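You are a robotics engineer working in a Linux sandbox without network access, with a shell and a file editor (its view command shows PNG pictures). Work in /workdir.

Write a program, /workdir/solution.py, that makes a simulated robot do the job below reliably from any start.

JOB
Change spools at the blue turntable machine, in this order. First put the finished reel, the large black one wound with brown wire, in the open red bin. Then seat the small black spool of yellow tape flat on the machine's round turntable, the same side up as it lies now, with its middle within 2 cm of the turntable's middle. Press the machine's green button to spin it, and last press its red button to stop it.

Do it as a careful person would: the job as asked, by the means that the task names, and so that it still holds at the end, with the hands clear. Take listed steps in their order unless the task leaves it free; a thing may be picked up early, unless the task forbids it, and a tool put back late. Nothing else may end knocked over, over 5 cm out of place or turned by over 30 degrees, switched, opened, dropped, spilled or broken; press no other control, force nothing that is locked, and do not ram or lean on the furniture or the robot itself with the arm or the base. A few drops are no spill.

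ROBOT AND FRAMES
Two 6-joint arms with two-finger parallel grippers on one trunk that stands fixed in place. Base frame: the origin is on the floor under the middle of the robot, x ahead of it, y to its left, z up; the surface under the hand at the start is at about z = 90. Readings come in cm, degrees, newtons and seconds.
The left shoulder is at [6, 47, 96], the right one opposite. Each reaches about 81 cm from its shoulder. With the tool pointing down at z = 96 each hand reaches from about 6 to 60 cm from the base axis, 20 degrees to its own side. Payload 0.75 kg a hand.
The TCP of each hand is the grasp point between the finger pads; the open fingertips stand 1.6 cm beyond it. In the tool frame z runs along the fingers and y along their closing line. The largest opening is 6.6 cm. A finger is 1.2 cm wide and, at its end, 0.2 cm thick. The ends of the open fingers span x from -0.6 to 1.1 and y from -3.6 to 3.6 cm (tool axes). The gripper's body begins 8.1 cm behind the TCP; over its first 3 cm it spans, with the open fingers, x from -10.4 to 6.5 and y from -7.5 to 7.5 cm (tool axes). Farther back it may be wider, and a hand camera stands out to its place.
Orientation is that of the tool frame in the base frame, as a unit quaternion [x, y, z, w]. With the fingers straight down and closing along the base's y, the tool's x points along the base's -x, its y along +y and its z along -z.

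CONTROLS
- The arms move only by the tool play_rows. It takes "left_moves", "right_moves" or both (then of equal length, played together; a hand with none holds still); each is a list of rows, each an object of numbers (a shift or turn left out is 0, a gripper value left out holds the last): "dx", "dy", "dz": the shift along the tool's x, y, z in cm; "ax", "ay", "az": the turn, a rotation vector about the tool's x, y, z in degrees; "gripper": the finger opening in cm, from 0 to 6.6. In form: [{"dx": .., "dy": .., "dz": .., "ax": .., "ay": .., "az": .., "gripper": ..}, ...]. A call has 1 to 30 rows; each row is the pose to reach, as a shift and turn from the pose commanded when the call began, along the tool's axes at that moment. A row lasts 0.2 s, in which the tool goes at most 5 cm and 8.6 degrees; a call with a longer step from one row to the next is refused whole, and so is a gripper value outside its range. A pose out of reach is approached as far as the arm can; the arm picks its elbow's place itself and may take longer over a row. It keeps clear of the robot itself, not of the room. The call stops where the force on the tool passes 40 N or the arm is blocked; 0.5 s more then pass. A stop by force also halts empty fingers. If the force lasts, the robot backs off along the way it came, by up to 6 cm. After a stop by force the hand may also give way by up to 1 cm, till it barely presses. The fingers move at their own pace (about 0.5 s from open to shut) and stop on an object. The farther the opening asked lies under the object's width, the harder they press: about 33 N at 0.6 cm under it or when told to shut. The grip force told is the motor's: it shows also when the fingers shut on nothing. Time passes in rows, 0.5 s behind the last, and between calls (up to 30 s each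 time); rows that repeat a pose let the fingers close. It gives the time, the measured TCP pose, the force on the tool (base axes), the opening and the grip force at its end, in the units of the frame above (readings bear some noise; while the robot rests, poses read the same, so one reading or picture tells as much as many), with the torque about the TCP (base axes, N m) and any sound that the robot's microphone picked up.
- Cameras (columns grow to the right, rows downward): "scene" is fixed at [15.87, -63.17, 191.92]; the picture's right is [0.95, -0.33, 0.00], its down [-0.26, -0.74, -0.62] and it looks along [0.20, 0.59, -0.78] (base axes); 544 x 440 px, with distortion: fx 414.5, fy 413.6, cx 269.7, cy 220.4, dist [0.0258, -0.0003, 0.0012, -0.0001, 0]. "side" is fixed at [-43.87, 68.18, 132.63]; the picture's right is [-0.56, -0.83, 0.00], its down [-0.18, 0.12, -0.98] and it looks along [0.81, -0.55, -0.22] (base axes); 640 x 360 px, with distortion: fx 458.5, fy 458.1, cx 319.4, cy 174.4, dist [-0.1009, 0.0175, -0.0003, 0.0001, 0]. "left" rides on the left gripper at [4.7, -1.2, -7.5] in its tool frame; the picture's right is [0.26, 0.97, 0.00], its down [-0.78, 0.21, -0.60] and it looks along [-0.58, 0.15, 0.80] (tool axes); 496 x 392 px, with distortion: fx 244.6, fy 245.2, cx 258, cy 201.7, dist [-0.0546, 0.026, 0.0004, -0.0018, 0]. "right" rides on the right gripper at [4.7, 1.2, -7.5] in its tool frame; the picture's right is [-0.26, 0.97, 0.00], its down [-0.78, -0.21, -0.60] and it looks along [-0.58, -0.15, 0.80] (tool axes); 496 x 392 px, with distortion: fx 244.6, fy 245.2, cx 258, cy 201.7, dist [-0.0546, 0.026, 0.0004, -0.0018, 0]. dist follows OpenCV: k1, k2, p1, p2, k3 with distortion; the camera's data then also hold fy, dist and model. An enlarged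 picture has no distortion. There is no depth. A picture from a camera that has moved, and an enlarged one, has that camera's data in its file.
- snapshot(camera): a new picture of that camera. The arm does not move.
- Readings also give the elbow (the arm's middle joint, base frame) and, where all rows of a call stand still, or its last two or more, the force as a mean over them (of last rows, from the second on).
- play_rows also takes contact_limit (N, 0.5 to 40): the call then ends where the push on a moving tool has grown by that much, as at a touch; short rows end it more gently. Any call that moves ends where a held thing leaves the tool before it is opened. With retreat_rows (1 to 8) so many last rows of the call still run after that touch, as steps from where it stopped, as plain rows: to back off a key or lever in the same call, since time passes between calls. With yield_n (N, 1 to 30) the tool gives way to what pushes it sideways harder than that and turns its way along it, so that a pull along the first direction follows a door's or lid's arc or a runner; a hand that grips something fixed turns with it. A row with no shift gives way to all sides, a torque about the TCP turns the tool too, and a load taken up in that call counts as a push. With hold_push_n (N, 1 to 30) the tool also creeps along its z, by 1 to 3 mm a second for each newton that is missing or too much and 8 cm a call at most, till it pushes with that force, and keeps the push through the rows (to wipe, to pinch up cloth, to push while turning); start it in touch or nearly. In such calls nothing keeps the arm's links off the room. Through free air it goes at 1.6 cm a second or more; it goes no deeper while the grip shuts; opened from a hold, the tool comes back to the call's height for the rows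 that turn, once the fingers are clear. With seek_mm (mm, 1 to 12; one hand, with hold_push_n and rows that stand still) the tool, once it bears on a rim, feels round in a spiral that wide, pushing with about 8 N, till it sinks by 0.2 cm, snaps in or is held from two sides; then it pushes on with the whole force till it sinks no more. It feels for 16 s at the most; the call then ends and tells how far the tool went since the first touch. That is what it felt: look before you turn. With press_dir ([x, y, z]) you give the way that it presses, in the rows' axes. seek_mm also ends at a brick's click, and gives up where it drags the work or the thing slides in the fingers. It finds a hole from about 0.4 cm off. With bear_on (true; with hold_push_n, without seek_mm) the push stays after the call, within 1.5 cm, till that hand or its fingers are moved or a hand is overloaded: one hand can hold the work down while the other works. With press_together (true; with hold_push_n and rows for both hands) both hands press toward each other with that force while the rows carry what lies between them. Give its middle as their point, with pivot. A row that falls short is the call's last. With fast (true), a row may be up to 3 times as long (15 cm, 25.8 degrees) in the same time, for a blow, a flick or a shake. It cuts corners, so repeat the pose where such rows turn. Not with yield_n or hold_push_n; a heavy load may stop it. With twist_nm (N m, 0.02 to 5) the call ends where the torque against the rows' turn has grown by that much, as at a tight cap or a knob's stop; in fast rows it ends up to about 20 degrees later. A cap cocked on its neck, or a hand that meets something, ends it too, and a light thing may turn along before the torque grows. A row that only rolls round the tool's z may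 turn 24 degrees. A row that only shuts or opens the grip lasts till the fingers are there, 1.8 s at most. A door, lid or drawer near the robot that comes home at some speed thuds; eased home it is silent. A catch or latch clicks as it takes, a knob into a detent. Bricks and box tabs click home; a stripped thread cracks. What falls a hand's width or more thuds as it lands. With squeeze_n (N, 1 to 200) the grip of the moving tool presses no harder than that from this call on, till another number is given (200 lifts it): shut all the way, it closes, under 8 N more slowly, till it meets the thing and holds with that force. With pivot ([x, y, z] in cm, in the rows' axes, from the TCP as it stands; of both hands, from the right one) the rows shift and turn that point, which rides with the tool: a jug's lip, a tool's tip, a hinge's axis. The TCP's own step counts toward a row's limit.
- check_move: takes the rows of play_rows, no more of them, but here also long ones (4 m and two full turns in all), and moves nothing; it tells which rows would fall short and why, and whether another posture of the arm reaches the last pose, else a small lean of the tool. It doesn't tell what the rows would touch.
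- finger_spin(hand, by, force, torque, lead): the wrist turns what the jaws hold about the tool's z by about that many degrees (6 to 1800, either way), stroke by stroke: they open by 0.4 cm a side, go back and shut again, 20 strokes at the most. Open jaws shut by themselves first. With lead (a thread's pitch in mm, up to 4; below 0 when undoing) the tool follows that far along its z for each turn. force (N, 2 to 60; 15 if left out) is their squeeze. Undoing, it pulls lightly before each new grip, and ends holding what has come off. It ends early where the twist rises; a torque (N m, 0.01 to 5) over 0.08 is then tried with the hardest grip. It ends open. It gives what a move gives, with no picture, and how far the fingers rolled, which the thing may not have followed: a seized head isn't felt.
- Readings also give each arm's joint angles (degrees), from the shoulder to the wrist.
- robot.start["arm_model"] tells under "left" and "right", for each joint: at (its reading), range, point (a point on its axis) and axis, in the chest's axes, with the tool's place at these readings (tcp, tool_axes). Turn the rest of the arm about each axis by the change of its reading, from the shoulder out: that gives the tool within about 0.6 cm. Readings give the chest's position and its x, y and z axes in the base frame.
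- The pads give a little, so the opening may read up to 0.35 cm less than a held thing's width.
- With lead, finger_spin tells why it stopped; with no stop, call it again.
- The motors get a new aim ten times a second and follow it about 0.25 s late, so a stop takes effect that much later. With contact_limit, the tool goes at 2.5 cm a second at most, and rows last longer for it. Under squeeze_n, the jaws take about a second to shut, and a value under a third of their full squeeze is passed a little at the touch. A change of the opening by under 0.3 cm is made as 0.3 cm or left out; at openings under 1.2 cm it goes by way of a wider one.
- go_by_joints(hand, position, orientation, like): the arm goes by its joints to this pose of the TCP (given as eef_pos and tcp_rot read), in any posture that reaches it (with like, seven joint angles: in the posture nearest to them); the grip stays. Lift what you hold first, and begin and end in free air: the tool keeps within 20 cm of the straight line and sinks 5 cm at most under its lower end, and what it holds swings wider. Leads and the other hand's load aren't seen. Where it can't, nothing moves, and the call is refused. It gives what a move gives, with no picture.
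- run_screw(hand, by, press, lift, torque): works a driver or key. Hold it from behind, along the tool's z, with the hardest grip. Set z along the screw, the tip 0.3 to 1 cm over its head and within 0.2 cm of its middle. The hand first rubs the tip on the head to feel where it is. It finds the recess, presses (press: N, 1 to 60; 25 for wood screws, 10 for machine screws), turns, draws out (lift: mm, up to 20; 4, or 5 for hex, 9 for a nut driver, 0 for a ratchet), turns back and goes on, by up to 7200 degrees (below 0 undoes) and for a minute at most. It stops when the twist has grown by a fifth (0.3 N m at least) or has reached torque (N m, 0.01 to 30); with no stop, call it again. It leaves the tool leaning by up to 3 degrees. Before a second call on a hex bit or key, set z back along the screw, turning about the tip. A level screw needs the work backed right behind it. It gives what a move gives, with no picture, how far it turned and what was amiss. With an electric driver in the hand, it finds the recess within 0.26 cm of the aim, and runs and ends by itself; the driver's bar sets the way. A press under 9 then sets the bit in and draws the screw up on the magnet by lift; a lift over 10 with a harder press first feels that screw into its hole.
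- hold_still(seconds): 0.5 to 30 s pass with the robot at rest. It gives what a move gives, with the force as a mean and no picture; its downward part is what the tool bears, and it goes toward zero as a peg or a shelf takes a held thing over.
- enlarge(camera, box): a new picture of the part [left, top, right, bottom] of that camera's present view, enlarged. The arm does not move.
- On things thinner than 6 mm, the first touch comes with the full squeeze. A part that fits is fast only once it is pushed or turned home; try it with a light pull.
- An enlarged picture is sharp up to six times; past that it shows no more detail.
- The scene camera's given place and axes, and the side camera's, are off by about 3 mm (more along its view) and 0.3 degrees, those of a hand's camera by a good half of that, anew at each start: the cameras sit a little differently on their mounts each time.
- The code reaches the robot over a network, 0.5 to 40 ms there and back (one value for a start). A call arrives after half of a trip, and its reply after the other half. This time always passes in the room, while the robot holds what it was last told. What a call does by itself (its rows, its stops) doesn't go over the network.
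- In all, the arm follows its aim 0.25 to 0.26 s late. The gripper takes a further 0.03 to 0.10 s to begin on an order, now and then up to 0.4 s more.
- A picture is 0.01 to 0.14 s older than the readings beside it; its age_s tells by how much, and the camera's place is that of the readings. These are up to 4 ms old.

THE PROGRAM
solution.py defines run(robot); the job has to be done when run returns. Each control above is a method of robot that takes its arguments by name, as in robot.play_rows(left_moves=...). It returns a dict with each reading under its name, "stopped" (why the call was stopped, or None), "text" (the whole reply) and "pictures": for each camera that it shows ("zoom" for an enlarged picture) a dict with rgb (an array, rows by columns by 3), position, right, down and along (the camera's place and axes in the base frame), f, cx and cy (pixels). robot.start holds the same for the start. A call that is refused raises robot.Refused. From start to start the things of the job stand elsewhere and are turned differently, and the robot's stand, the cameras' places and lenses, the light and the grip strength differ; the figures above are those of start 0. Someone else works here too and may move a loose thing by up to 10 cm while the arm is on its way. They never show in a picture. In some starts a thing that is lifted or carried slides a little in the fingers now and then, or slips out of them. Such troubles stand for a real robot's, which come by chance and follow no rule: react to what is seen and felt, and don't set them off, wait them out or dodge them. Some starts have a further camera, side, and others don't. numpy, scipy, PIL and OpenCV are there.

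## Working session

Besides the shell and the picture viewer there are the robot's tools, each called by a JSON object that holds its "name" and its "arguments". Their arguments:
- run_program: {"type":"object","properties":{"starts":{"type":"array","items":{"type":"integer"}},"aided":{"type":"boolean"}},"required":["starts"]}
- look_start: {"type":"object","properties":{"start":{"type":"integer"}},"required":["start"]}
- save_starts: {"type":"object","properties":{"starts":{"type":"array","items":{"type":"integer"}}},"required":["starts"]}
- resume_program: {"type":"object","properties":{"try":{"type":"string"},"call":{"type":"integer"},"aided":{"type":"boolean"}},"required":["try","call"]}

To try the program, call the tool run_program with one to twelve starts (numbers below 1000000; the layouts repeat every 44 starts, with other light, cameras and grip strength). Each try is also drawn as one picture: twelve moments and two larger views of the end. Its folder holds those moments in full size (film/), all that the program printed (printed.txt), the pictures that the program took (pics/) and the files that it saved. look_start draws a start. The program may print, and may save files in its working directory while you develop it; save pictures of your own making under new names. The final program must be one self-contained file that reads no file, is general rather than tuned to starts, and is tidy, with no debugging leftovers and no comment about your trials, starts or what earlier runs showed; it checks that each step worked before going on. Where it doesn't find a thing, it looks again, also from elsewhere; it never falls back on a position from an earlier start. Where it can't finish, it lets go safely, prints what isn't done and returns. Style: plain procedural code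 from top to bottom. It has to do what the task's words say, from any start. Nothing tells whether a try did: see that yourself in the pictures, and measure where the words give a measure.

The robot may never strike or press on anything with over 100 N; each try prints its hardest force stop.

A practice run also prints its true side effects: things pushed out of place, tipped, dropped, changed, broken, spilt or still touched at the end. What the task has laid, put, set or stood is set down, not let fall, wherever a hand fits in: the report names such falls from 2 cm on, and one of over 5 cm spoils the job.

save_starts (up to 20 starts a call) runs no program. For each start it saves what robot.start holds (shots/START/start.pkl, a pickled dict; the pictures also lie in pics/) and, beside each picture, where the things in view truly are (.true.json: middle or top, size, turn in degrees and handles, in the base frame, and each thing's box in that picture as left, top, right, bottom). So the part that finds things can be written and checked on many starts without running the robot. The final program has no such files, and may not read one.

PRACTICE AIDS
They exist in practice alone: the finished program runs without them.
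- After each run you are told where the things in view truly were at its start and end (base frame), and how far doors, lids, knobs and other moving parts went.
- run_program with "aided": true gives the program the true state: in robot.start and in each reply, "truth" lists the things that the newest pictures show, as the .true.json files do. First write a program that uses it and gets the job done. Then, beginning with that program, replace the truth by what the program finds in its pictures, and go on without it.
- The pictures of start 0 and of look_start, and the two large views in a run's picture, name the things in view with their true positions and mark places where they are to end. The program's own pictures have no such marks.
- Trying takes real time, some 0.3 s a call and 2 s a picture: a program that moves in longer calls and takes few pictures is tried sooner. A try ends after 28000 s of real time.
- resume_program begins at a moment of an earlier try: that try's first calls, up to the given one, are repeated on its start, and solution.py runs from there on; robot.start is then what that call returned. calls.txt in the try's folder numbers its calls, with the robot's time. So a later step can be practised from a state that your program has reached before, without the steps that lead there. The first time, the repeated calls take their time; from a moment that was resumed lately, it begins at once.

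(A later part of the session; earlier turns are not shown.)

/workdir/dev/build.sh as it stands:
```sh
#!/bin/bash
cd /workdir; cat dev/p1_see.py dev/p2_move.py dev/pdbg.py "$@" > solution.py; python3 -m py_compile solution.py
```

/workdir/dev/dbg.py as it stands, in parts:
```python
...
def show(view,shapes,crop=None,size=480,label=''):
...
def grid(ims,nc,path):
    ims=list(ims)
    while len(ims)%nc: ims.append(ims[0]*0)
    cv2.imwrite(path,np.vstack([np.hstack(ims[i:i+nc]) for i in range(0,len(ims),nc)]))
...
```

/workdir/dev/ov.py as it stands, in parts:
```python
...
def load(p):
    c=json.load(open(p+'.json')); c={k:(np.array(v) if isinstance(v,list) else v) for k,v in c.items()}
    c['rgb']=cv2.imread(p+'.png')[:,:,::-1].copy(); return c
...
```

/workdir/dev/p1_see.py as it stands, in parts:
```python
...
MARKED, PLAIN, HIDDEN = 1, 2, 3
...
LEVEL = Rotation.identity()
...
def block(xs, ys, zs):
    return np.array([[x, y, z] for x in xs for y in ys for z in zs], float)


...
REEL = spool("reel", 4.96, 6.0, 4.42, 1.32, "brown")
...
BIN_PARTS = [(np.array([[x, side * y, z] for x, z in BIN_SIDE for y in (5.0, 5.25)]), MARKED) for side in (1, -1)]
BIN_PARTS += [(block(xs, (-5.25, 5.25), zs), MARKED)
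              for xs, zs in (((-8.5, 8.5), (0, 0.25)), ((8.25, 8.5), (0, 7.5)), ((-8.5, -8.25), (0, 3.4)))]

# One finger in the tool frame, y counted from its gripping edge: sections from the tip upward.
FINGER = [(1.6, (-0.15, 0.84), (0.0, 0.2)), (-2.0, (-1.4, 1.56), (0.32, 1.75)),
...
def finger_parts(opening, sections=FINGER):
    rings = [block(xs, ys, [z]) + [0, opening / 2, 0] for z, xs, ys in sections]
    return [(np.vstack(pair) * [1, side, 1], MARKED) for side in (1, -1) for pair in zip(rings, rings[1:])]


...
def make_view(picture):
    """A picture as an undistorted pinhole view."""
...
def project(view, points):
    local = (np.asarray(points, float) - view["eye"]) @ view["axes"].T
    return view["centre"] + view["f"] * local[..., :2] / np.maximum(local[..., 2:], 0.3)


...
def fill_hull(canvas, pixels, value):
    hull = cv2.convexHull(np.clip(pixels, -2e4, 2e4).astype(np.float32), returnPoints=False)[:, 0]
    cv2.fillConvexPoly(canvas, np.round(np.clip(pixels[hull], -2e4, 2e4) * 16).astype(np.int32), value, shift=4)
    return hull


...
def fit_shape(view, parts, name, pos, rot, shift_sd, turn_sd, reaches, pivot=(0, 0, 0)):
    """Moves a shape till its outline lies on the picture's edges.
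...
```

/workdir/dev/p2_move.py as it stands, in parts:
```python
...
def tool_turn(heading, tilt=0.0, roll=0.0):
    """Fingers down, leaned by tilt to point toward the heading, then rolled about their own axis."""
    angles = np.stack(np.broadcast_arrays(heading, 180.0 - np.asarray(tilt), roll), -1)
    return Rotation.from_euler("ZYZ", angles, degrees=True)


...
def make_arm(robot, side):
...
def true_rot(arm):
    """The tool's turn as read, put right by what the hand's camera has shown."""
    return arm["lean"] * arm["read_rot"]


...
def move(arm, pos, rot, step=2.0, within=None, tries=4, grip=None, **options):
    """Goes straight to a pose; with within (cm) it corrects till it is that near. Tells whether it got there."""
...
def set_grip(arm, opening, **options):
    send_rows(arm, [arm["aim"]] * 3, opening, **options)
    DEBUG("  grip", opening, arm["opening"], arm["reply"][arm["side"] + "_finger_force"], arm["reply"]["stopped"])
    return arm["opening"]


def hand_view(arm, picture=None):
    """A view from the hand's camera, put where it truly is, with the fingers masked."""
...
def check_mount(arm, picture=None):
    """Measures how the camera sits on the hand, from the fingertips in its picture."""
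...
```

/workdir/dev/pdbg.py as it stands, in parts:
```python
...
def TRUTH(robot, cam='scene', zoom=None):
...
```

```bash
cd /workdir; cat dev/p2_move.py; cat dev/pdbg.py; cat dev/e4.py; cat dev/dbg.py; cat dev/summ.py
```

```text
# ---------------------------------------------------------------- the arms
UPPER_ARM, FOREARM, HAND = 30.59, 30.0, 20.0
QUARTER = Rotation.from_euler("y", 90, degrees=True)
# Command minus reading of each joint at rest (degrees), after turning down and after turning up.
FIRST_LAG = [[-0.3, -1.8, -0.2, -0.3, -0.6, -0.4], [0.3, -0.1, 0.8, 0.3, 0.0, 0.4]]
SMALLEST_TURN = np.array([0.06, 0.1, 0.15, 0.4, 0.3, 0.5])


def tool_turn(heading, tilt=0.0, roll=0.0):
    """Fingers down, leaned by tilt to point toward the heading, then rolled about their own axis."""
    angles = np.stack(np.broadcast_arrays(heading, 180.0 - np.asarray(tilt), roll), -1)
    return Rotation.from_euler("ZYZ", angles, degrees=True)


def joints_for(arm, pos, rot):
    """Waist, shoulder, elbow and wrist angles for a pose, and the wrist's distance from the shoulder."""
    wrist = pos - rot.apply([0, 0, HAND]) - arm["shoulder"]
    stretch = np.linalg.norm(wrist, axis=-1)
    span = np.clip(stretch, 1, UPPER_ARM + FOREARM - 0.01)
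    waist, rise = np.arctan2(wrist[..., 1], wrist[..., 0]), np.arcsin(wrist[..., 2] / stretch)
    upper = rise + np.arccos((UPPER_ARM ** 2 + span ** 2 - FOREARM ** 2) / (2 * UPPER_ARM * span))
    fore = rise - np.arccos((FOREARM ** 2 + span ** 2 - UPPER_ARM ** 2) / (2 * FOREARM * span))
    in_hand = Rotation.from_euler("ZY", np.stack([waist, -fore], -1)).inv() * rot * QUARTER.inv()
    angles = np.concatenate([np.stack([waist, np.pi / 2 - upper, upper - fore], -1), in_hand.as_euler("XYX")], -1)
    return np.degrees(angles), stretch


def links_for(arm, joints):
    """Elbow, wrist, TCP and the tool's turn at these joint angles."""
    waist, lean, bend = np.moveaxis(np.radians(joints[..., :3]), -1, 0)

    def link(length, slope):
        return length * np.stack([np.sin(slope) * np.cos(waist), np.sin(slope) * np.sin(waist), np.cos(slope)], -1)

    elbow = arm["shoulder"] + link(UPPER_ARM, lean)
    wrist = elbow + link(FOREARM, lean + bend)
    rot = (Rotation.from_euler("ZY", np.stack([waist, lean + bend - np.pi / 2], -1))
           * Rotation.from_euler("XYX", joints[..., 3:], degrees=True) * QUARTER)
    return elbow, wrist, wrist + rot.apply([0, 0, HAND]), rot


def take_readings(arm, reply):
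    side = arm["side"]
    arm["pos"], arm["read_rot"] = np.array(reply[side + "_eef_pos"]), Rotation.from_quat(reply[side + "_tcp_rot"])
    arm["opening"] = reply[side + "_gripper_width"]
    arm["joints"] = joints_for(arm, arm["pos"], arm["read_rot"])[0]


def make_arm(robot, side):
    start = robot.start
    shoulder = np.array(start["chest position"]) + np.array(start["arm_model"][side]["point"][1])
    arm = dict(robot=robot, side=side, shoulder=shoulder, lag=np.array(FIRST_LAG), lean=LEVEL, mount=np.zeros(3))
    take_readings(arm, start)
    arm["aim"] = arm["pos"], arm["read_rot"]
    return arm


def true_rot(arm):
    """The tool's turn as read, put right by what the hand's camera has shown."""
    return arm["lean"] * arm["read_rot"]


def send_rows(arm, poses, grip=None, **options):
    """Plays commanded poses, in as many calls as they need. Gives why it stopped, or None."""
    chain = [arm["aim"]]
    for pos, rot in poses:
        last_pos, last_rot = chain[-1]
        turn = (last_rot.inv() * rot).as_rotvec()
        count = int(max(np.linalg.norm(pos - last_pos) / 4.5, np.degrees(np.linalg.norm(turn)) / 8)) + 1
        chain += [(last_pos + (pos - last_pos) * k / count, last_rot * Rotation.from_rotvec(turn * k / count))
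                  for k in range(1, count + 1)]
    chain = chain[1:]
    while chain:
        from_pos, from_rot = arm["aim"]
        rows = []
        for pos, rot in chain[:30]:
            turn = (from_rot.inv() * rot).as_rotvec(degrees=True)
            if rows and np.linalg.norm(turn) > 120:
                break
            rows.append(dict(zip(("dx", "dy", "dz", "ax", "ay", "az"),
                                 np.r_[from_rot.inv().apply(pos - from_pos), turn].tolist())))
            if grip is not None:
                rows[-1]["gripper"] = float(grip)
        reply = arm["robot"].play_rows(**{arm["side"] + "_moves": rows}, **options)
        take_readings(arm, reply)
        arm["reply"] = reply
        if reply["stopped"]:
            arm["aim"] = arm["pos"], arm["read_rot"]
            return reply["stopped"]
        arm["aim"], chain = chain[len(rows) - 1], chain[len(rows):]
    return None


def follow(arm, path, grip=None, free=True, **options):
    """Runs through joint angles, leading each joint by the lag that friction and weight give it.

    After a move through free air the lags are learnt anew from where the joints came to rest.
    """
    before = last = arm["joints"]
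    lead = joints_for(arm, *arm["aim"])[0] - before
    way = np.full(6, -1)
    poses = []
    for joints in path:
        turning = np.abs(joints - last) > SMALLEST_TURN
        way = np.where(turning, joints > last, way)
        lead = np.where(turning, arm["lag"][way, np.arange(6)], lead)
        last = np.where(turning, joints, last)
        poses.append(links_for(arm, joints + lead)[2:])
    stopped = send_rows(arm, poses, grip, **options)
    if free and not stopped:
        lag = np.clip(joints_for(arm, *arm["aim"])[0] - arm["joints"], -4, 4)
        for k in np.flatnonzero(way >= 0):
            arm["lag"][way[k], k] += 0.6 * (lag[k] - arm["lag"][way[k], k])
    return stopped


def line(arm, pos, rot, step):
    """Joint angles along the straight way from the present pose."""
    turn = (arm["read_rot"].inv() * arm["lean"].inv() * rot).as_rotvec()
    count = int(max(np.linalg.norm(pos - arm["pos"]) / step, np.degrees(np.linalg.norm(turn)) / (2.5 * step))) + 1
    shares = np.arange(1, count + 1)[:, None] / count
    return joints_for(arm, arm["pos"] + shares * (pos - arm["pos"]),
                      arm["read_rot"] * Rotation.from_rotvec(shares * turn))[0]


def move(arm, pos, rot, step=2.0, within=None, tries=4, grip=None, **options):
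    """Goes straight to a pose; with within (cm) it corrects till it is that near. Tells whether it got there."""
    for _ in range(tries):
        stopped = follow(arm, line(arm, pos, rot, step), grip, **options)
        miss = np.abs((pos - arm["pos"]) * [1, 1, 0.6]).max()
        DEBUG("  move", arm["side"], pos, "err", arm["pos"] - pos, (true_rot(arm) * rot.inv()).as_rotvec(degrees=True).round(1), arm["reply"][arm["side"] + "_ft_force"], "%.1f" % joints_for(arm, pos, rot)[1], (stopped or "")[:70])
        if not stopped and (within is None or miss < within):
            return True
    return False


def set_grip(arm, opening, **options):
    send_rows(arm, [arm["aim"]] * 3, opening, **options)
    DEBUG("  grip", opening, arm["opening"], arm["reply"][arm["side"] + "_finger_force"], arm["reply"]["stopped"])
    return arm["opening"]


def hand_view(arm, picture=None):
    """A view from the hand's camera, put where it truly is, with the fingers masked."""
    view = make_view(picture or arm["robot"].snapshot(camera=arm["side"])["pictures"][arm["side"]])
    view["eye"] = arm["pos"] + arm["lean"].apply(view["eye"] - arm["pos"] - arm["read_rot"].apply(arm["mount"]))
    view["axes"] = view["axes"] @ arm["lean"].as_matrix().T
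    for corners, _ in finger_parts(arm["opening"]):
        fill_hull(view["hidden"], project(view, arm["pos"] + true_rot(arm).apply(corners)), 1)
    view["hidden"] = cv2.dilate(view["hidden"], np.ones((7, 7), np.uint8))
    return view


def check_mount(arm, picture=None):
    """Measures how the camera sits on the hand, from the fingertips in its picture."""
    view = hand_view(arm, picture)
    view["hidden"][:] = 0
    for corners, _ in finger_parts(arm["opening"], FINGER[1:]):
        fill_hull(view["hidden"], project(view, arm["pos"] + true_rot(arm).apply(corners)), 1)
    pos, _, support = fit_shape(view, finger_parts(arm["opening"], FINGER[:2]), "black", arm["pos"], true_rot(arm),
                                0.2, 0, (12, 8, 4, 3))
    DEBUG("mount", arm["side"], true_rot(arm).inv().apply(pos - arm["pos"]), support)
    if support > 0.7:
        arm["mount"] = arm["mount"] + true_rot(arm).inv().apply(pos - arm["pos"])
    return support > 0.7


np.set_printoptions(precision=2, suppress=True, linewidth=200)
def DEBUG(*a):
    print(*a)
def TRUTH(robot, cam='scene', zoom=None):
    if 'truth' not in robot.start: return {}
    if zoom is None: r=robot.snapshot(camera=cam)
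    else:
        u=project(make_view(robot.start['pictures'][cam]),zoom); w=55
        r=robot.enlarge(camera=cam,box=[int(u[0]-w),int(u[1]-w*.6),int(u[0]+w),int(u[1]+w*.6)])
    T={t['name']:t for t in r['truth']}
    print('   TRUTH',[(n[:7],t['centre'],t['yaw'],t['tilt']) for n,t in T.items() if n in('welding wire reel','label tape','finished parts bin')])
    return T


def measure(arm,K,pos,wide=True):
    v=hand_view(arm)
    p,rot,sup=fit_shape(v,K['parts'],'black',pos,LEVEL,1.0,[3,3,0],[30,20,10,5,3] if wide else [10,5,3],pivot=(0,0,K['height']))
    arm['lean']=rot.inv()*arm['lean']; p=arm['pos']+rot.inv().apply(p-arm['pos'])
    print('  seen',p,'lean',arm['lean'].as_rotvec(degrees=True),round(sup,2)); return p
def run(robot):
    arm=make_arm(robot,'right'); check_mount(arm,robot.start['pictures']['right'])
    T=TRUTH(robot)
    for name,tilt,roll,D,w,side in [('wall',0,0,1.4,5.6,1),('wall',20,0,1.2,5.6,1),('wall',35,0,0.9,5.6,1),('inside',0,0,1.2,0,0),('wall',15,90,1.4,6.2,-1),('inside',20,0,1.0,0,0)]:
        print('=====',name,tilt,roll)
        reel=np.array(T['welding wire reel']['centre'])-[0,0,3]
        if T['welding wire reel']['tilt']>10: break
        d=reel-arm['shoulder']; hd=np.degrees(np.arctan2(d[1],d[0])); R=tool_turn(hd,tilt,roll)
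        def target(reel,back):
            sec=np.array([0.35,side*(w/2+0.1),1.6]); t=np.radians(tilt)
            if roll==0:
                near=-0.5*np.cos(t)-(D+0.5*np.sin(t))*np.tan(t+0.19); far=0.5*np.cos(t)+max(0,-(D-0.5*np.sin(t))*np.tan(t-0.33)); off=-(near+far)/2
            else: off=0.2
            tip=reel+[0,0,6-D]+off*np.array([np.cos(np.radians(hd)),np.sin(np.radians(hd)),0])
            return tip-R.apply(sec+[0,0,back])
        move(arm,target(reel,6),R,grip=w); reel=measure(arm,REEL,reel)
        move(arm,target(reel,2.6),R,within=0.15); reel=measure(arm,REEL,reel,False)
        move(arm,target(reel,2.4),R,within=0.12,step=.5)
        move(arm,target(reel,0),R,step=0.5,free=False); measure(arm,REEL,reel,False); TRUTH(robot,'side',reel+[0,0,6])
        set_grip(arm,0 if name=='wall' else 3); p0=arm['pos']; TRUTH(robot,'side',reel+[0,0,6])
        move(arm,p0+[0,0,2.5],R,step=0.5); TRUTH(robot,'side',reel+[0,0,6])
        move(arm,p0+[0,5,2.5],R); move(arm,p0+[0,0,2.5],R); print(arm['opening']); TRUTH(robot,'side',reel+[0,0,6])
        move(arm,p0,R,step=0.5,free=False); set_grip(arm,w); move(arm,arm['pos']-R.apply([0,0,5]),R,step=1); T=TRUTH(robot)
import json,pickle,glob,sys,os
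def loadpic(p):
    c=json.load(open(p+'.json')); c['rgb']=cv2.imread(p+'.png')[:,:,::-1].copy(); return c
def show(view,shapes,crop=None,size=480,label=''):
    im=(255*np.clip(view['rgb'][:,:,::-1]/255.,0,1)**0.7).astype(np.uint8)
    pts=[project(view,pos+rot.apply(outline(view,parts,pos,rot)[0])) if len(outline(view,parts,pos,rot)[0]) else np.zeros((0,2)) for parts,pos,rot in shapes]
    allp=np.vstack(pts) if pts else np.zeros((0,2))
    H,W=im.shape[:2]
    if crop and len(allp): c=(allp.min(0)+allp.max(0))/2; s=np.ptp(allp,axis=0).max()*crop
    else: c=np.array([W/2,H/2]); s=max(W,H)
    k=size/s; M=np.array([[k,0,size/2-k*c[0]],[0,k,size/2-k*c[1]]])
    im=im.copy(); im[view['hidden']>0]=im[view['hidden']>0]//2+np.array([60,0,60],np.uint8)
    im=cv2.warpAffine(im,M,(size,size),flags=cv2.INTER_CUBIC)
    for u in allp:
        u=k*(u-c)+size/2; cv2.circle(im,(int(round(u[0])),int(round(u[1]))),1,(0,255,0),-1)
    cv2.putText(im,label,(3,14),0,0.45,(0,255,255),1)
    return im
def grid(ims,nc,path):
    ims=list(ims)
    while len(ims)%nc: ims.append(ims[0]*0)
    cv2.imwrite(path,np.vstack([np.hstack(ims[i:i+nc]) for i in range(0,len(ims),nc)]))
np.set_printoptions(precision=2,suppress=True,linewidth=200)
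import pickle, json, glob, os, numpy as np
for s in sorted(int(x) for x in os.listdir('shots')):
    d=pickle.load(open(f'shots/{s}/start.pkl','rb'))
    T={}
    for f in glob.glob(f'shots/{s}/pics/*.true.json'):
        for t in json.load(open(f))['things']: T[t['name']]=t
    print('==',s, list(d['pictures']), 'L',d['left_eef_pos'],'R',d['right_eef_pos'],'chest',d['chest position'],d['chest axes'][0], 'sh',d['arm_model']['left']['point'][1],d['arm_model']['right']['point'][1])
    sc=d['pictures']['scene']; print('   scene',sc['position'],sc['along'],sc['f'],sc['rgb'].shape, 'side' in d['pictures'] and d['pictures']['side']['position'])
    for n,t in T.items():
        print('   ',n,t.get('centre',t.get('top')),t.get('size',''),t.get('yaw',''),t.get('axis',''))
```

```bash
cd /workdir; cat dev/mp.py dev/mont.py; ls runs; ls v | head -50; python3 dev/summ.py | grep -v "^   scene" | head -40; cat shots/0/pics/000_scene.true.json | head -c 2500
```

```text
import sys,numpy as np,cv2
# montage: out ncols scale files...
out=sys.argv[1]; nc=int(sys.argv[2]); sc=float(sys.argv[3]); fs=sys.argv[4:]
ims=[cv2.imread(f) for f in fs]
ims=[cv2.resize(i,None,fx=sc,fy=sc,interpolation=cv2.INTER_AREA if sc<1 else cv2.INTER_CUBIC) for i in ims]
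H=max(i.shape[0] for i in ims); W=max(i.shape[1] for i in ims)
o=np.zeros((H*((len(ims)+nc-1)//nc),W*nc,3),np.uint8)
for k,(i,f) in enumerate(zip(ims,fs)):
    cv2.putText(i,f.split('/')[-1][:-4],(3,14),0,0.5,(0,255,255),1)
    o[k//nc*H:k//nc*H+i.shape[0],k%nc*W:k%nc*W+i.shape[1]]=i
cv2.imwrite(out,o)
import pickle,sys,numpy as np,cv2
cam=sys.argv[1]; ss=[int(x) for x in sys.argv[3:]]
ims=[]
for s in ss:
    d=pickle.load(open(f'shots/{s}/start.pkl','rb'))
    im=d['pictures'][cam]['rgb'][:,:,::-1].copy()
    cv2.putText(im,str(s),(5,25),0,0.9,(0,255,255),2)
    ims.append(im)
while len(ims)%4: ims.append(ims[0]*0)
cv2.imwrite(sys.argv[2],np.vstack([np.hstack(ims[i:i+4]) for i in range(0,len(ims),4)]))
003_start0
004_start0
005_start0
006_start0
007_start0
a.png
b.png
== 0 ['scene', 'right', 'left', 'side'] L [25.89, 13.22, 117.29] R [30.06, -46.97, 115.79] chest [0.01, 0.0, 96.01] [1.0, 0.0, 0.0] sh [6.0, 47.0, 0.0] [6.0, -47.0, 0.0]
    welding wire reel [38.9, -23.1, 93.0] [10.0, 9.8, 6.0] -127.0 
    finished parts bin [55.1, -42.0, 93.7] [10.5, 17.0, 7.5] -110.0 
    label tape [37.6, -4.4, 91.4] [6.4, 6.2, 2.8] -126.0 
    wheel balancer table top [60.0, 35.0, 101.7] [41.4, 41.4] -90.0 
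    wheel balancer start button [31.2, 21.4, 95.0]   [1.0, 0.0, 0.0]
    wheel balancer stop button [31.2, 16.6, 95.0]   [1.0, 0.0, 0.0]
    wheel balancer table [60.0, 35.0, 101.1]   [0.0, 0.0, 1.0]
    aero bench drawer [43.3, -30.0, 77.3]   [-1.0, 0.0, 0.0]
== 1 ['scene', 'right', 'left', 'side'] L [29.03, 30.16, 117.38] R [30.04, -47.0, 115.85] chest [0.01, -0.01, 95.99] [1.0, 0.0, 0.0] sh [6.0, 47.0, 0.0] [6.0, -47.0, 0.0]
    welding wire reel [42.8, -13.9, 93.0] [10.0, 9.8, 6.0] 132.0 
    finished parts bin [49.0, -32.7, 93.7] [10.5, 17.0, 7.5] -11.0 
    label tape [38.2, 7.7, 91.4] [6.4, 6.2, 2.8] -79.0 
    wheel balancer table top [60.0, 40.0, 101.7] [41.4, 41.4] -90.0 
    wheel balancer start button [31.2, 26.4, 95.0]   [1.0, 0.0, 0.0]
    wheel balancer stop button [31.2, 21.6, 95.0]   [1.0, 0.0, 0.0]
    wheel balancer table [60.0, 40.0, 101.1]   [0.0, 0.0, 1.0]
== 2 ['scene', 'right', 'left', 'side'] L [31.22, 27.96, 117.39] R [30.08, -47.05, 115.84] chest [-0.0, -0.01, 96.03] [1.0, 0.0, 0.0] sh [6.0, 47.0, 0.0] [6.0, -47.0, 0.0]
    welding wire reel [54.4, -8.0, 93.0] [10.0, 9.8, 6.0] 16.0 
    finished parts bin [59.4, -26.1, 93.7] [10.5, 17.0, 7.5] 21.0 
    label tape [41.7, 2.5, 91.4] [6.4, 6.2, 2.8] 36.0 
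    wheel balancer table top [60.0, 35.0, 101.7] [41.4, 41.4] -90.0 
    wheel balancer start button [31.2, 21.4, 95.0]   [1.0, 0.0, 0.0]
    wheel balancer stop button [31.2, 16.6, 95.0]   [1.0, 0.0, 0.0]
    wheel balancer table [60.0, 35.0, 101.1]   [0.0, 0.0, 1.0]
    aero bench drawer [43.3, -30.0, 77.3]   [-1.0, 0.0, 0.0]
== 3 ['scene', 'right', 'left', 'side'] L [26.73, 32.26, 117.4] R [30.06, -47.05, 115.82] chest [-0.01, 0.0, 96.0] [1.0, 0.0, 0.0] sh [6.0, 47.0, 0.0] [6.0, -47.0, 0.0]
    welding wire reel [54.5, 0.8, 93.0] [10.0, 9.8, 6.0] 166.0 
    finished parts bin [41.0, -20.8, 93.7] [10.5, 17.0, 7.5] -109.0 
    label tape [49.7, 17.3, 91.4] [6.4, 6.2, 2.8] 142.0 
    wheel balancer table top [65.0, 50.0, 101.7] [41.4, 41.4] -90.0 
    wheel balancer start button [36.2, 36.4, 95.0]   [1.0, 0.0, 0.0]
    wheel balancer stop button [36.2, 31.6, 95.0]   [1.0, 0.0, 0.0]
== 4 ['scene', 'right', 'left', 'side'] L [27.93, 21.89, 117.3] R [30.07, -47.02, 115.88] chest [-0.0, -0.01, 96.01] [1.0, 0.0, 0.0] sh [6.0, 47.0, 0.0] [6.0, -47.0, 0.0]
    welding wire reel [51.7, -8.6, 93.0] [10.0, 9.8, 6.0] 59.0 
    finished parts bin [60.9, -32.4, 93.7] [10.5, 17.0, 7.5] 26.0 
    label tape [54.6, 5.9, 91.4] [6.4, 6.2, 2.8] 157.0 
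    wheel balancer table top [75.0, 40.0, 101.7] [41.4, 41.4] -90.0 
    wheel balancer start button [46.2, 26.4, 95.0]   [1.0, 0.0, 0.0]
    wheel balancer stop button [46.2, 21.6, 95.0]   [1.0, 0.0, 0.0]
{"time_s": 0.0, "things": [{"name": "welding wire reel", "centre": [38.9, -23.1, 93.0], "size": [10.0, 9.8, 6.0], "yaw": -127.0, "tilt": 0, "foot_top_z": [90.0, 96.0], "box": [282, 297, 323, 342]}, {"name": "finished parts bin", "centre": [55.1, -42.0, 93.7], "size": [10.5, 17.0, 7.5], "yaw": -110.0, "tilt": 0, "foot_top_z": [90.0, 97.5], "box": [355, 342, 444, 400]}, {"name": "label tape", "centre": [37.6, -4.4, 91.4], "size": [6.4, 6.2, 2.8], "yaw": -126.0, "tilt": 0, "foot_top_z": [90.0, 92.8], "box": [262, 254, 284, 279]}, {"name": "wheel balancer table top", "top": [60.0, 35.0, 101.7], "size": [41.4, 41.4], "yaw": -90.0}, {"name": "wheel balancer start button", "centre": [31.2, 21.4, 95.0], "handles": [[30.7, 21.4, 95.0]], "moves": "slides", "axis": [1.0, 0.0, 0.0], "now": -0.0, "shut_open": [0.0, 0.4], "box": [224, 195, 229, 203]}, {"name": "wheel balancer stop button", "centre": [31.2, 16.6, 95.0], "handles": [[30.7, 16.6, 95.0]], "moves": "slides", "axis": [1.0, 0.0, 0.0], "now": -0.0, "shut_open": [0.0, 0.4], "box": [228, 206, 233, 214]}, {"name": "wheel balancer table", "centre": [60.0, 35.0, 101.1], "moves": "turns", "axis": [0.0, 0.0, 1.0], "pivot": [60.0, 35.0, 101.0], "now": 0.0, "shut_open": [0.0, 360.0], "box": [233, 95, 364, 185]}, {"name": "aero bench drawer", "centre": [43.3, -30.0, 77.3], "handles": [[23.2, -30.0, 79.2]], "moves": "slides", "axis": [-1.0, 0.0, 0.0], "now": 0.0, "shut_open": [0.0, 35.1], "box": [242, 348, 273, 421]}]}
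```

View /workdir/start0/pics/000_scene.png

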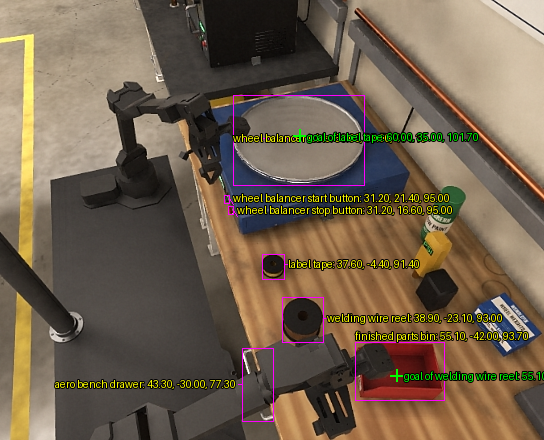

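View /workdir/start0/pics/000_side.png

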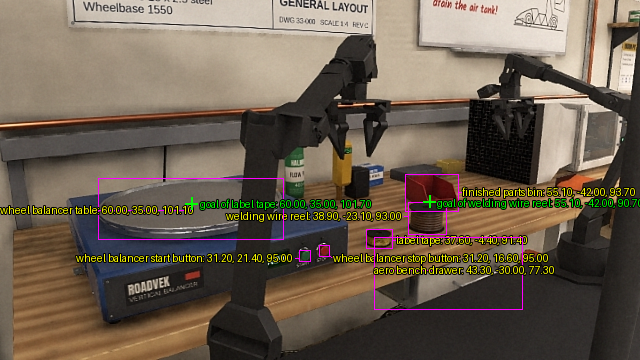

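```bash
cd /workdir; cat > dev/t_bin.py <<'EOF'
exec(open('dev/p1_see.py').read()); exec(open('dev/dbg.py').read())
ims=[]
for s in range(32):
    d=pickle.load(open(f'shots/{s}/start.pkl','rb'))
    for cam in ('right',):
        T={t['name']:t for t in json.load(open(f'shots/{s}/pics/000_{cam}.true.json'))['things']}
        if 'finished parts bin' not in T: continue
        t=T['finished parts bin']; v=make_view(d['pictures'][cam])
        for corners,_ in finger_parts(6.6):
            fill_hull(v['hidden'],project(v,np.array(d[cam+'_eef_pos'])+Rotation.from_quat(d[cam+'_tcp_rot']).apply(corners)),1)
        v['hidden']=cv2.dilate(v['hidden'],np.ones((7,7),np.uint8))
        p0=np.array(t['centre'])*[1,1,0]+[0,0,90]; r0=Rotation.from_euler('z',t['yaw']+90,degrees=True)
        p,r,sup=fit_shape(v,BIN_PARTS,'red',p0,r0,1.5,[4,4,4],[25,15,8,4,3])
        print(s,cam,p-p0,(r*r0.inv()).as_rotvec(degrees=True),round(sup,2))
        ims.append(show(v,[(BIN_PARTS,p,r)],1.4,320,f'{s} {sup:.2f}'))
grid(ims[:20],5,'v/a.png')
EOF
python3 dev/t_bin.py
```

```text
0 right [1.89 0.99 0.85] [4.12 5.77 2.59] 0.89
1 right [-0.04  1.73  0.06] [-0.16 -1.6   3.01] 0.85
2 right [ 0.66 -2.12  0.48] [-4.37 -2.12 -0.49] 0.95
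3 right [-1.53  0.37  0.04] [-0.99 -2.09  3.98] 0.84
4 right [ 0.46 -0.45  0.27] [-0.85  1.13 -1.5 ] 1.0
5 right [0.01 1.11 0.56] [-0.61  0.36 -1.48] 0.87
6 right [-0.11  0.42 -1.1 ] [-0.86  2.34  2.36] 0.87
7 right [ 3.03  0.38 -0.01] [-0.46  2.67 -6.16] 0.94
8 right [-0.11  0.12 -0.3 ] [ 0.68 -0.12 -1.73] 1.0
9 right [ 0.32 -2.19  0.48] [-1.63 -0.83 -3.15] 0.97
10 right [ 0.27 -1.16 -0.63] [ 0.26  2.03 -1.84] 0.86
11 right [ 0.13 -0.39 -0.52] [ 0.59 -1.51  1.1 ] 0.96
12 right [ 1.63 -0.88  0.03] [-0.5  -1.23 -3.86] 1.0
13 right [0. 0. 0.] [0. 0. 0.] 0.0
14 right [-0.2  -3.28 -1.16] [-5.09 -0.47 -2.11] 0.98
15 right [-0.12  0.07 -0.58] [-0.81  1.03 -0.3 ] 0.99
16 right [-1.12  1.75  0.3 ] [ 2.85 -4.03 -1.51] 0.82
17 right [-0.57 -1.    0.08] [ 0.96 -0.73  1.42] 0.77
18 right [ 1.23 -0.8   0.66] [-1.04 -1.73 -2.13] 0.88
19 right [-0.25 -1.03 -0.2 ] [-1.97  0.14  2.3 ] 0.97
20 right [ 0.35  2.39 -1.37] [4.07 3.55 2.36] 0.89
21 right [ 1.08  0.08 -1.4 ] [0.48 2.7  2.03] 0.97
22 right [1.72 0.3  0.98] [0.79 3.36 0.98] 0.78
23 right [ 1.03 -1.42 -0.45] [-0.18 -3.7  -4.66] 0.98
24 right [ 0.13  1.98 -1.6 ] [-0.45 -1.09  0.56] 0.92
25 right [0. 0. 0.] [0. 0. 0.] 0.0
26 right [-1.26  3.36 -1.75] [4.13 3.26 3.3 ] 0.98
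27 right [0.5  0.66 0.34] [ 1.04 -1.27 -0.93] 0.98
28 right [-2.44 -0.52 -0.49] [ 0.18  0.72 -3.27] 0.86
29 right [ 0.99 -1.47 -0.27] [-0.25  2.49 -2.12] 0.96
30 right [ 0.02 -2.11 -0.55] [-0.64  0.48 -0.66] 0.98
31 right [ 1.91 -2.22 -0.77] [-4.83 -2.98 -0.39] 0.96
```

View /workdir/v/a.png

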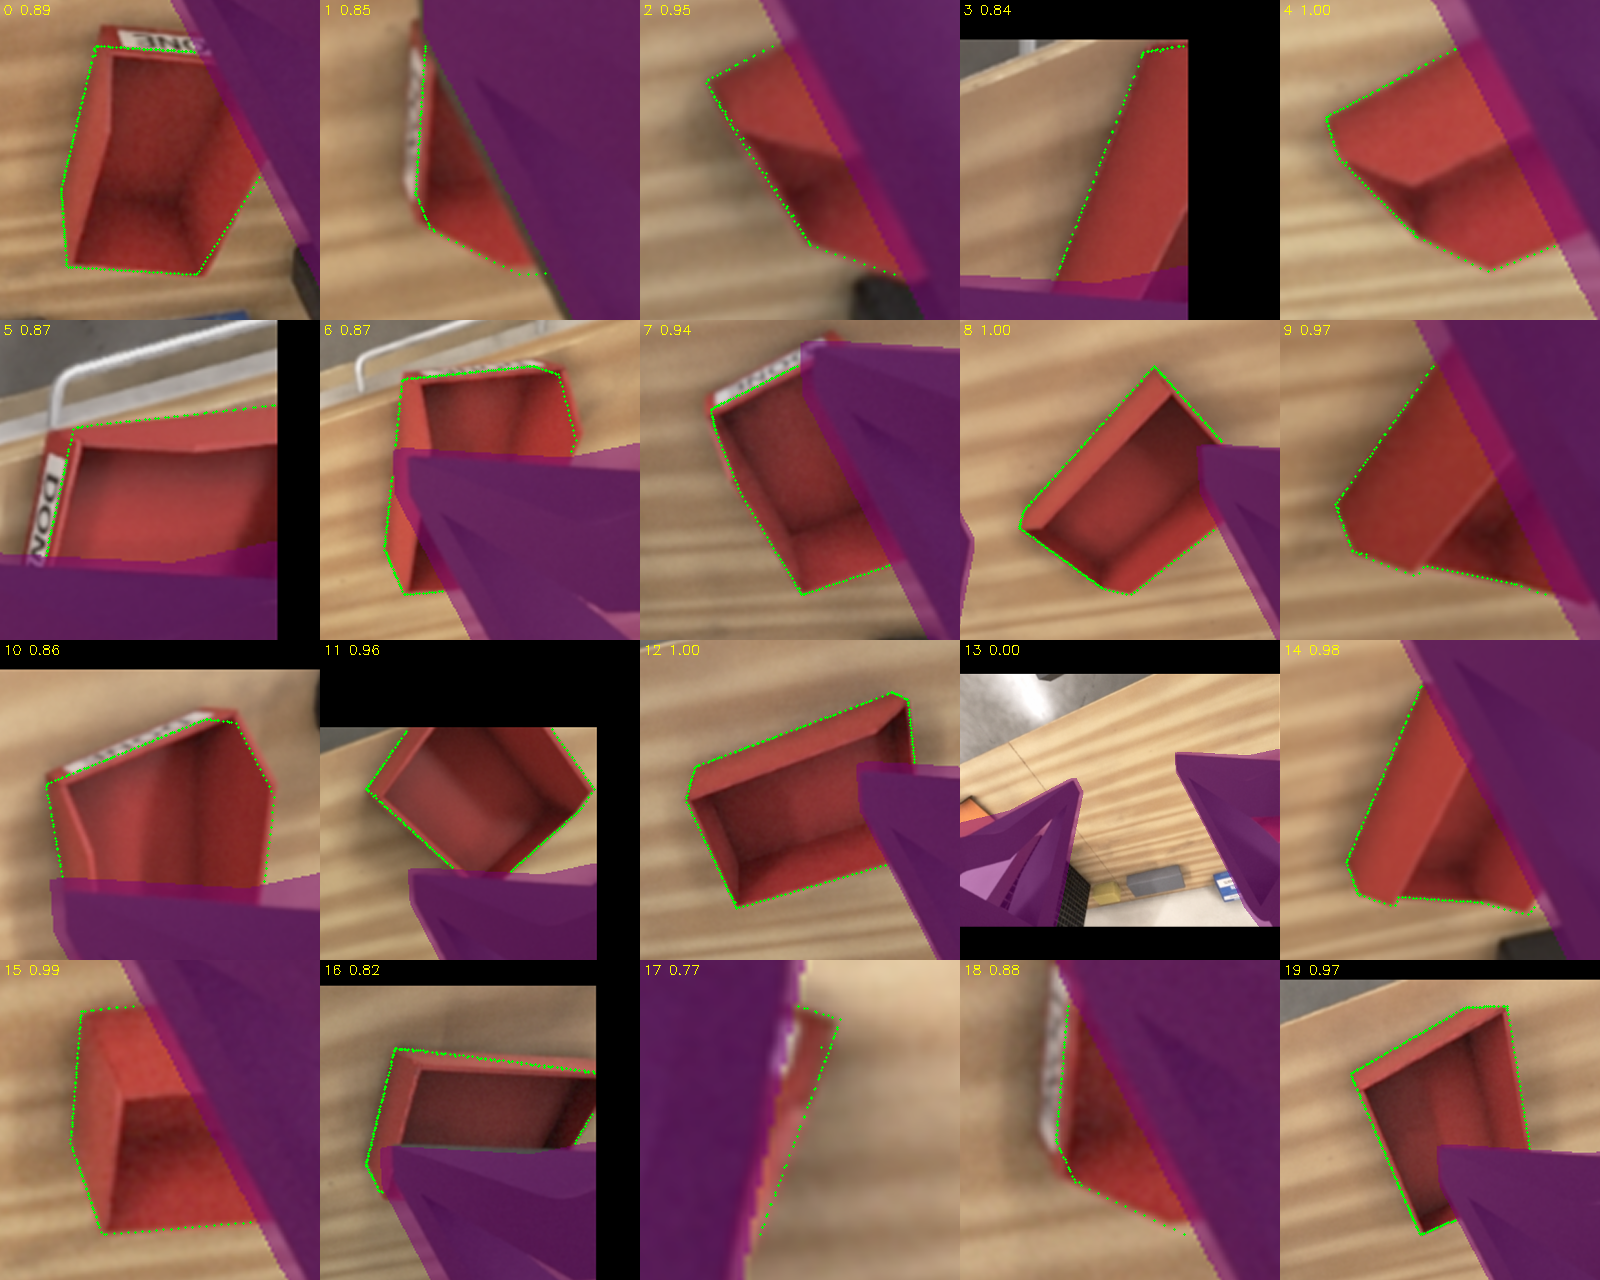

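```bash
cd /workdir; python3 - <<'EOF'
s=open('dev/p1_see.py').read()
s=s.replace("""((-8.5, -8.25), (0, 3.4)))]
""","""((-8.5, -8.25), (0, 3.4)))]
BIN_PARTS += [(block((-8.51, -8.5), (-4.8, 4.8), (0.1, 3.2)), HIDDEN)]
""")
open('dev/p1_see.py','w').write(s)
EOF
cat > dev/e5.py <<'EOF'


def measure(arm,K,pos,wide=True):
    v=hand_view(arm)
    p,rot,sup=fit_shape(v,K['parts'],'black',pos,LEVEL,1.0,[3,3,0],[30,20,10,5,3] if wide else [10,5,3],pivot=(0,0,K['height']))
    arm['lean']=rot.inv()*arm['lean']; p=arm['pos']+rot.inv().apply(p-arm['pos'])
    print('  seen',p,'lean',arm['lean'].as_rotvec(degrees=True),round(sup,2)); return p
def mbin(arm,p,r,held):
    v=hand_view(arm)
    for c,_ in REEL['parts']: fill_hull(v['hidden'],project(v,arm['pos']+true_rot(arm).apply(held[0])+(true_rot(arm)*held[1]).apply(c*[1.06,1.06,1])),1)
    p,r,sup=fit_shape(v,BIN_PARTS,'red',p,r,0.7,[1,1,3],[20,10,5,3])
    print('  bin',p,r.as_rotvec(degrees=True),round(sup,2)); return p,r
def run(robot):
    arm=make_arm(robot,'right'); check_mount(arm,robot.start['pictures']['right'])
    T=TRUTH(robot)
    reel=np.array(T['welding wire reel']['centre'])-[0,0,3]
    b=T['finished parts bin']; bp=np.array(b['centre'])*[1,1,0]+[0,0,90]; bh=b['yaw']+90; br=Rotation.from_euler('z',bh,degrees=True)
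    R=tool_turn(bh,0,-90); w=5.6
    side=1 if R.apply([0,1,0])@br.apply([1,0,0])>0 else -1
    def target(reel,back): return reel+[0,0,6-1.4]-R.apply(np.array([0.35,side*(w/2+0.1),1.6+back]))
    move(arm,target(reel,8),R,grip=w); reel=measure(arm,REEL,reel)
    move(arm,target(reel,2.6),R,within=0.15); reel=measure(arm,REEL,reel,False)
    move(arm,target(reel,2.4),R,within=0.12,step=.5)
    move(arm,target(reel,0),R,step=0.5,free=False)
    set_grip(arm,0); p0=arm['pos']
    move(arm,p0+[0,0,4.6],R,step=1)
    v=hand_view(arm); p,rot,sup=fit_shape(v,REEL['parts'],'black',reel+arm['pos']-p0,LEVEL,1.0,[3,3,0],[30,20,10,5,3],pivot=(0,0,6))
    held=true_rot(arm).inv().apply(p-arm['pos']),true_rot(arm).inv()*rot; print('held',held[0],rot.as_rotvec(degrees=True),sup)
    def at(x,z): return bp*[1,1,0]+[0,0,90]+br.apply([x,0,0])+[0,0,z]-R.apply(held[0])
    move(arm,at(-16,4.4),R); bp,br2=mbin(arm,bp,br,held)
    move(arm,at(-12,4.4),R,within=0.15); bp,br2=mbin(arm,bp,br,held); TRUTH(robot,'side',bp+[0,0,4])
    for x in (-9,-7,-5,-2,1):
        move(arm,at(x,4.4),R,step=0.5,free=False); TRUTH(robot,'side',bp+[0,0,4])
    robot.snapshot(camera='right')
    for z in (2.5,1.2,0.5,0):
        move(arm,at(1,z),R,step=0.5,free=False,tries=1); TRUTH(robot,'side',bp+[0,0,4])
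    robot.snapshot(camera='right')
    set_grip(arm,w); move(arm,arm['pos']+[0,0,8],R,step=1); TRUTH(robot,'scene',bp+[0,0,4]); robot.snapshot(camera='right')
EOF
dev/build.sh dev/e5.py
```

```text
(no output)
```

{"name": "run_program", "arguments": {"starts": [0], "aided": true}}

```text
start 0: the program ran to its end; ended at 36 s after 41 calls; force stops 0; side effects: done bin was pushed out of place; picture: runs/008_start0/film.png
truly, at the start (base frame, cm): welding wire reel middle [38.9, -23.1, 93.0], turned -127.0 degrees; finished parts bin middle [55.1, -42.0, 93.7], turned -110.0 degrees; label tape middle [37.6, -4.4, 91.4], turned -126.0 degrees; wheel balancer table top top [60.0, 35.0, 101.7], turned -90.0 degrees; wheel balancer start button middle [31.2, 21.4, 95.0], slid to -0.0 (shut 0.0, open 0.4); wheel balancer stop button middle [31.2, 16.6, 95.0], slid to -0.0 (shut 0.0, open 0.4); wheel balancer table middle [60.0, 35.0, 101.1], turned to 0.0 degrees (shut 0.0, open 360.0); aero bench drawer middle [43.3, -30.0, 77.3], slid to 0.0 (shut 0.0, open 35.1)
truly, at the end (base frame, cm): welding wire reel middle [56.6, -42.4, 97.0], turned -126.0 degrees; finished parts bin middle [64.6, -45.5, 93.7], turned -111.0 degrees; label tape middle [37.6, -4.4, 91.4], turned -126.0 degrees; wheel balancer table top top [60.0, 35.0, 101.7], turned -90.0 degrees; wheel balancer start button middle [31.2, 21.4, 95.0], slid to -0.0 (shut 0.0, open 0.4); wheel balancer stop button middle [31.2, 16.6, 95.0], slid to -0.0 (shut 0.0, open 0.4); cordless inflator middle [75.0, -24.2, 100.0], turned -90.0 degrees; aero bench drawer middle [43.3, -30.0, 77.3], slid to 0.0 (shut 0.0, open 35.1); wheel weights box middle [86.7, -40.3, 93.5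], turned -85.0 degrees; cradle block middle [84.0, -65.0, 92.0]; wheel balancer table middle [60.0, 35.0, 101.1], turned to 0.0 degrees (shut 0.0, open 360.0)
truly, parts that move: wheel balancer start button slides from 0 (shut) to 4 (open) mm: -0 at the start, -0 to -0 on the way, -0 at the end; wheel balancer stop button slides from 0 (shut) to 4 (open) mm: -0 at the start, -0 to -0 on the way, -0 at the end; wheel balancer table turns from 0 (shut) to 360 (open) degrees: 0 at the start, 0 to 0 on the way, 0 at the end; aero bench drawer slides from 0 (shut) to 351 (open) mm: 0 at the start, 0 to 0 on the way, 0 at the end
[37.6, -4.4, 91.4], -126.0, 0)]
  move right [ 43.84 -37.67 100.55] err [ 0.04  0.06 -0.06] [ 0.   0.1 -0. ] [-15.2, -2.1, -8.5] 46.1 
   TRUTH [('welding', [46.7, -39.1, 97.2], -126.0, 1), ('finishe', [55.1, -42.0, 93.7], -110.0, 0), ('label t', [37.6, -4.4, 91.4], -126.0, 0)]
  move right [ 45.72 -38.35 100.55] err [-0.06 -0.01 -0.03] [-0.   0.2  0.1] [-18.4, -2.7, -9.0] 47.5 
   TRUTH [('welding', [48.4, -39.8, 97.3], -126.0, 1), ('finishe', [55.8, -42.4, 93.8], -110.0, 0), ('label t', [37.6, -4.4, 91.4], -126.0, 0)]
  move right [ 47.6  -39.04 100.55] err [-0.06  0.01 -0.05] [0.1 0.1 0.1] [-17.9, -1.1, -8.0] 48.9 
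   TRUTH [('welding', [50.3, -40.4, 97.2], -126.0, 1), ('finishe', [57.7, -43.1, 93.8], -110.0, 0), ('label t', [37.6, -4.4, 91.4], -126.0, 0)]
  move right [ 50.42 -40.06 100.55] err [-0.04 -0.04 -0.06] [0.  0.1 0.2] [-19.6, -0.6, -7.7] 51.2 
   TRUTH [('welding', [53.1, -41.4, 97.2], -126.0, 2), ('finishe', [60.5, -44.1, 93.7], -110.0, 0), ('label t', [37.6, -4.4, 91.4], -126.0, 0)]
  move right [ 53.24 -41.09 100.55] err [-0.07 -0.06 -0.06] [0.  0.1 0.2] [-22.4, -2.0, -7.6] 53.6 
   TRUTH [('welding', [55.9, -42.4, 97.2], -126.0, 2), ('finishe', [63.3, -45.1, 93.7], -110.0, 0), ('label t', [37.6, -4.4, 91.4], -126.0, 0)]
  move right [ 53.24 -41.09  98.65] err [ 0.07 -0.02  1.55] [ 0.2 -1.7  0.3] [8.6, 0.4, 27.9] 52.7 
   TRUTH [('welding', [56.1, -42.4, 97.2], -126.0, 1), ('finishe', [63.6, -45.2, 93.7], -110.0, 0), ('label t', [37.6, -4.4, 91.4], -126.0, 0)]
  move right [ 53.24 -41.09  97.35] err [0.15 0.11 2.4 ] [ 0.3 -3.   0.3] [3.1, 1.1, 29.4] 52.2 
   TRUTH [('welding', [56.3, -42.3, 97.1], -126.0, 6), ('finishe', [64.1, -45.3, 93.7], -111.0, 0), ('label t', [37.6, -4.4, 91.4], -126.0, 0)]
  move right [ 53.24 -41.09  96.65] err [0.24 0.19 2.72] [ 0.5 -3.5  0.4] [4.6, 3.2, 31.7] 51.9 
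   TRUTH [('welding', [56.5, -42.3, 97.0], -126.0, 10), ('finishe', [64.4, -45.3, 93.7], -111.0, 0), ('label t', [37.6, -4.4, 91.4], -126.0, 0)]
  move right [ 53.24 -41.09  96.15] err [0.28 0.16 3.1 ] [ 0.4 -3.8  0.4] [1.8, 2.2, 33.2] 51.7 
   TRUTH [('welding', [56.5, -42.3, 97.0], -126.0, 11), ('finishe', [64.5, -45.4, 93.7], -111.0, 0), ('label t', [37.6, -4.4, 91.4], -126.0, 0)]
  grip 5.6 5.63 0.1 None
  move right [ 53.46 -40.91 107.38] err [-0.9  -0.45 -0.07] [ 0.6 -4.8  0.9] [-20.8, -2.4, -11.1] 57.2 
   TRUTH [('welding', [56.6, -42.4, 97.0], -126.0, 9), ('finishe', [64.6, -45.5, 93.7], -111.0, 0), ('label t', [37.6, -4.4, 91.4], -126.0, 0)]
```

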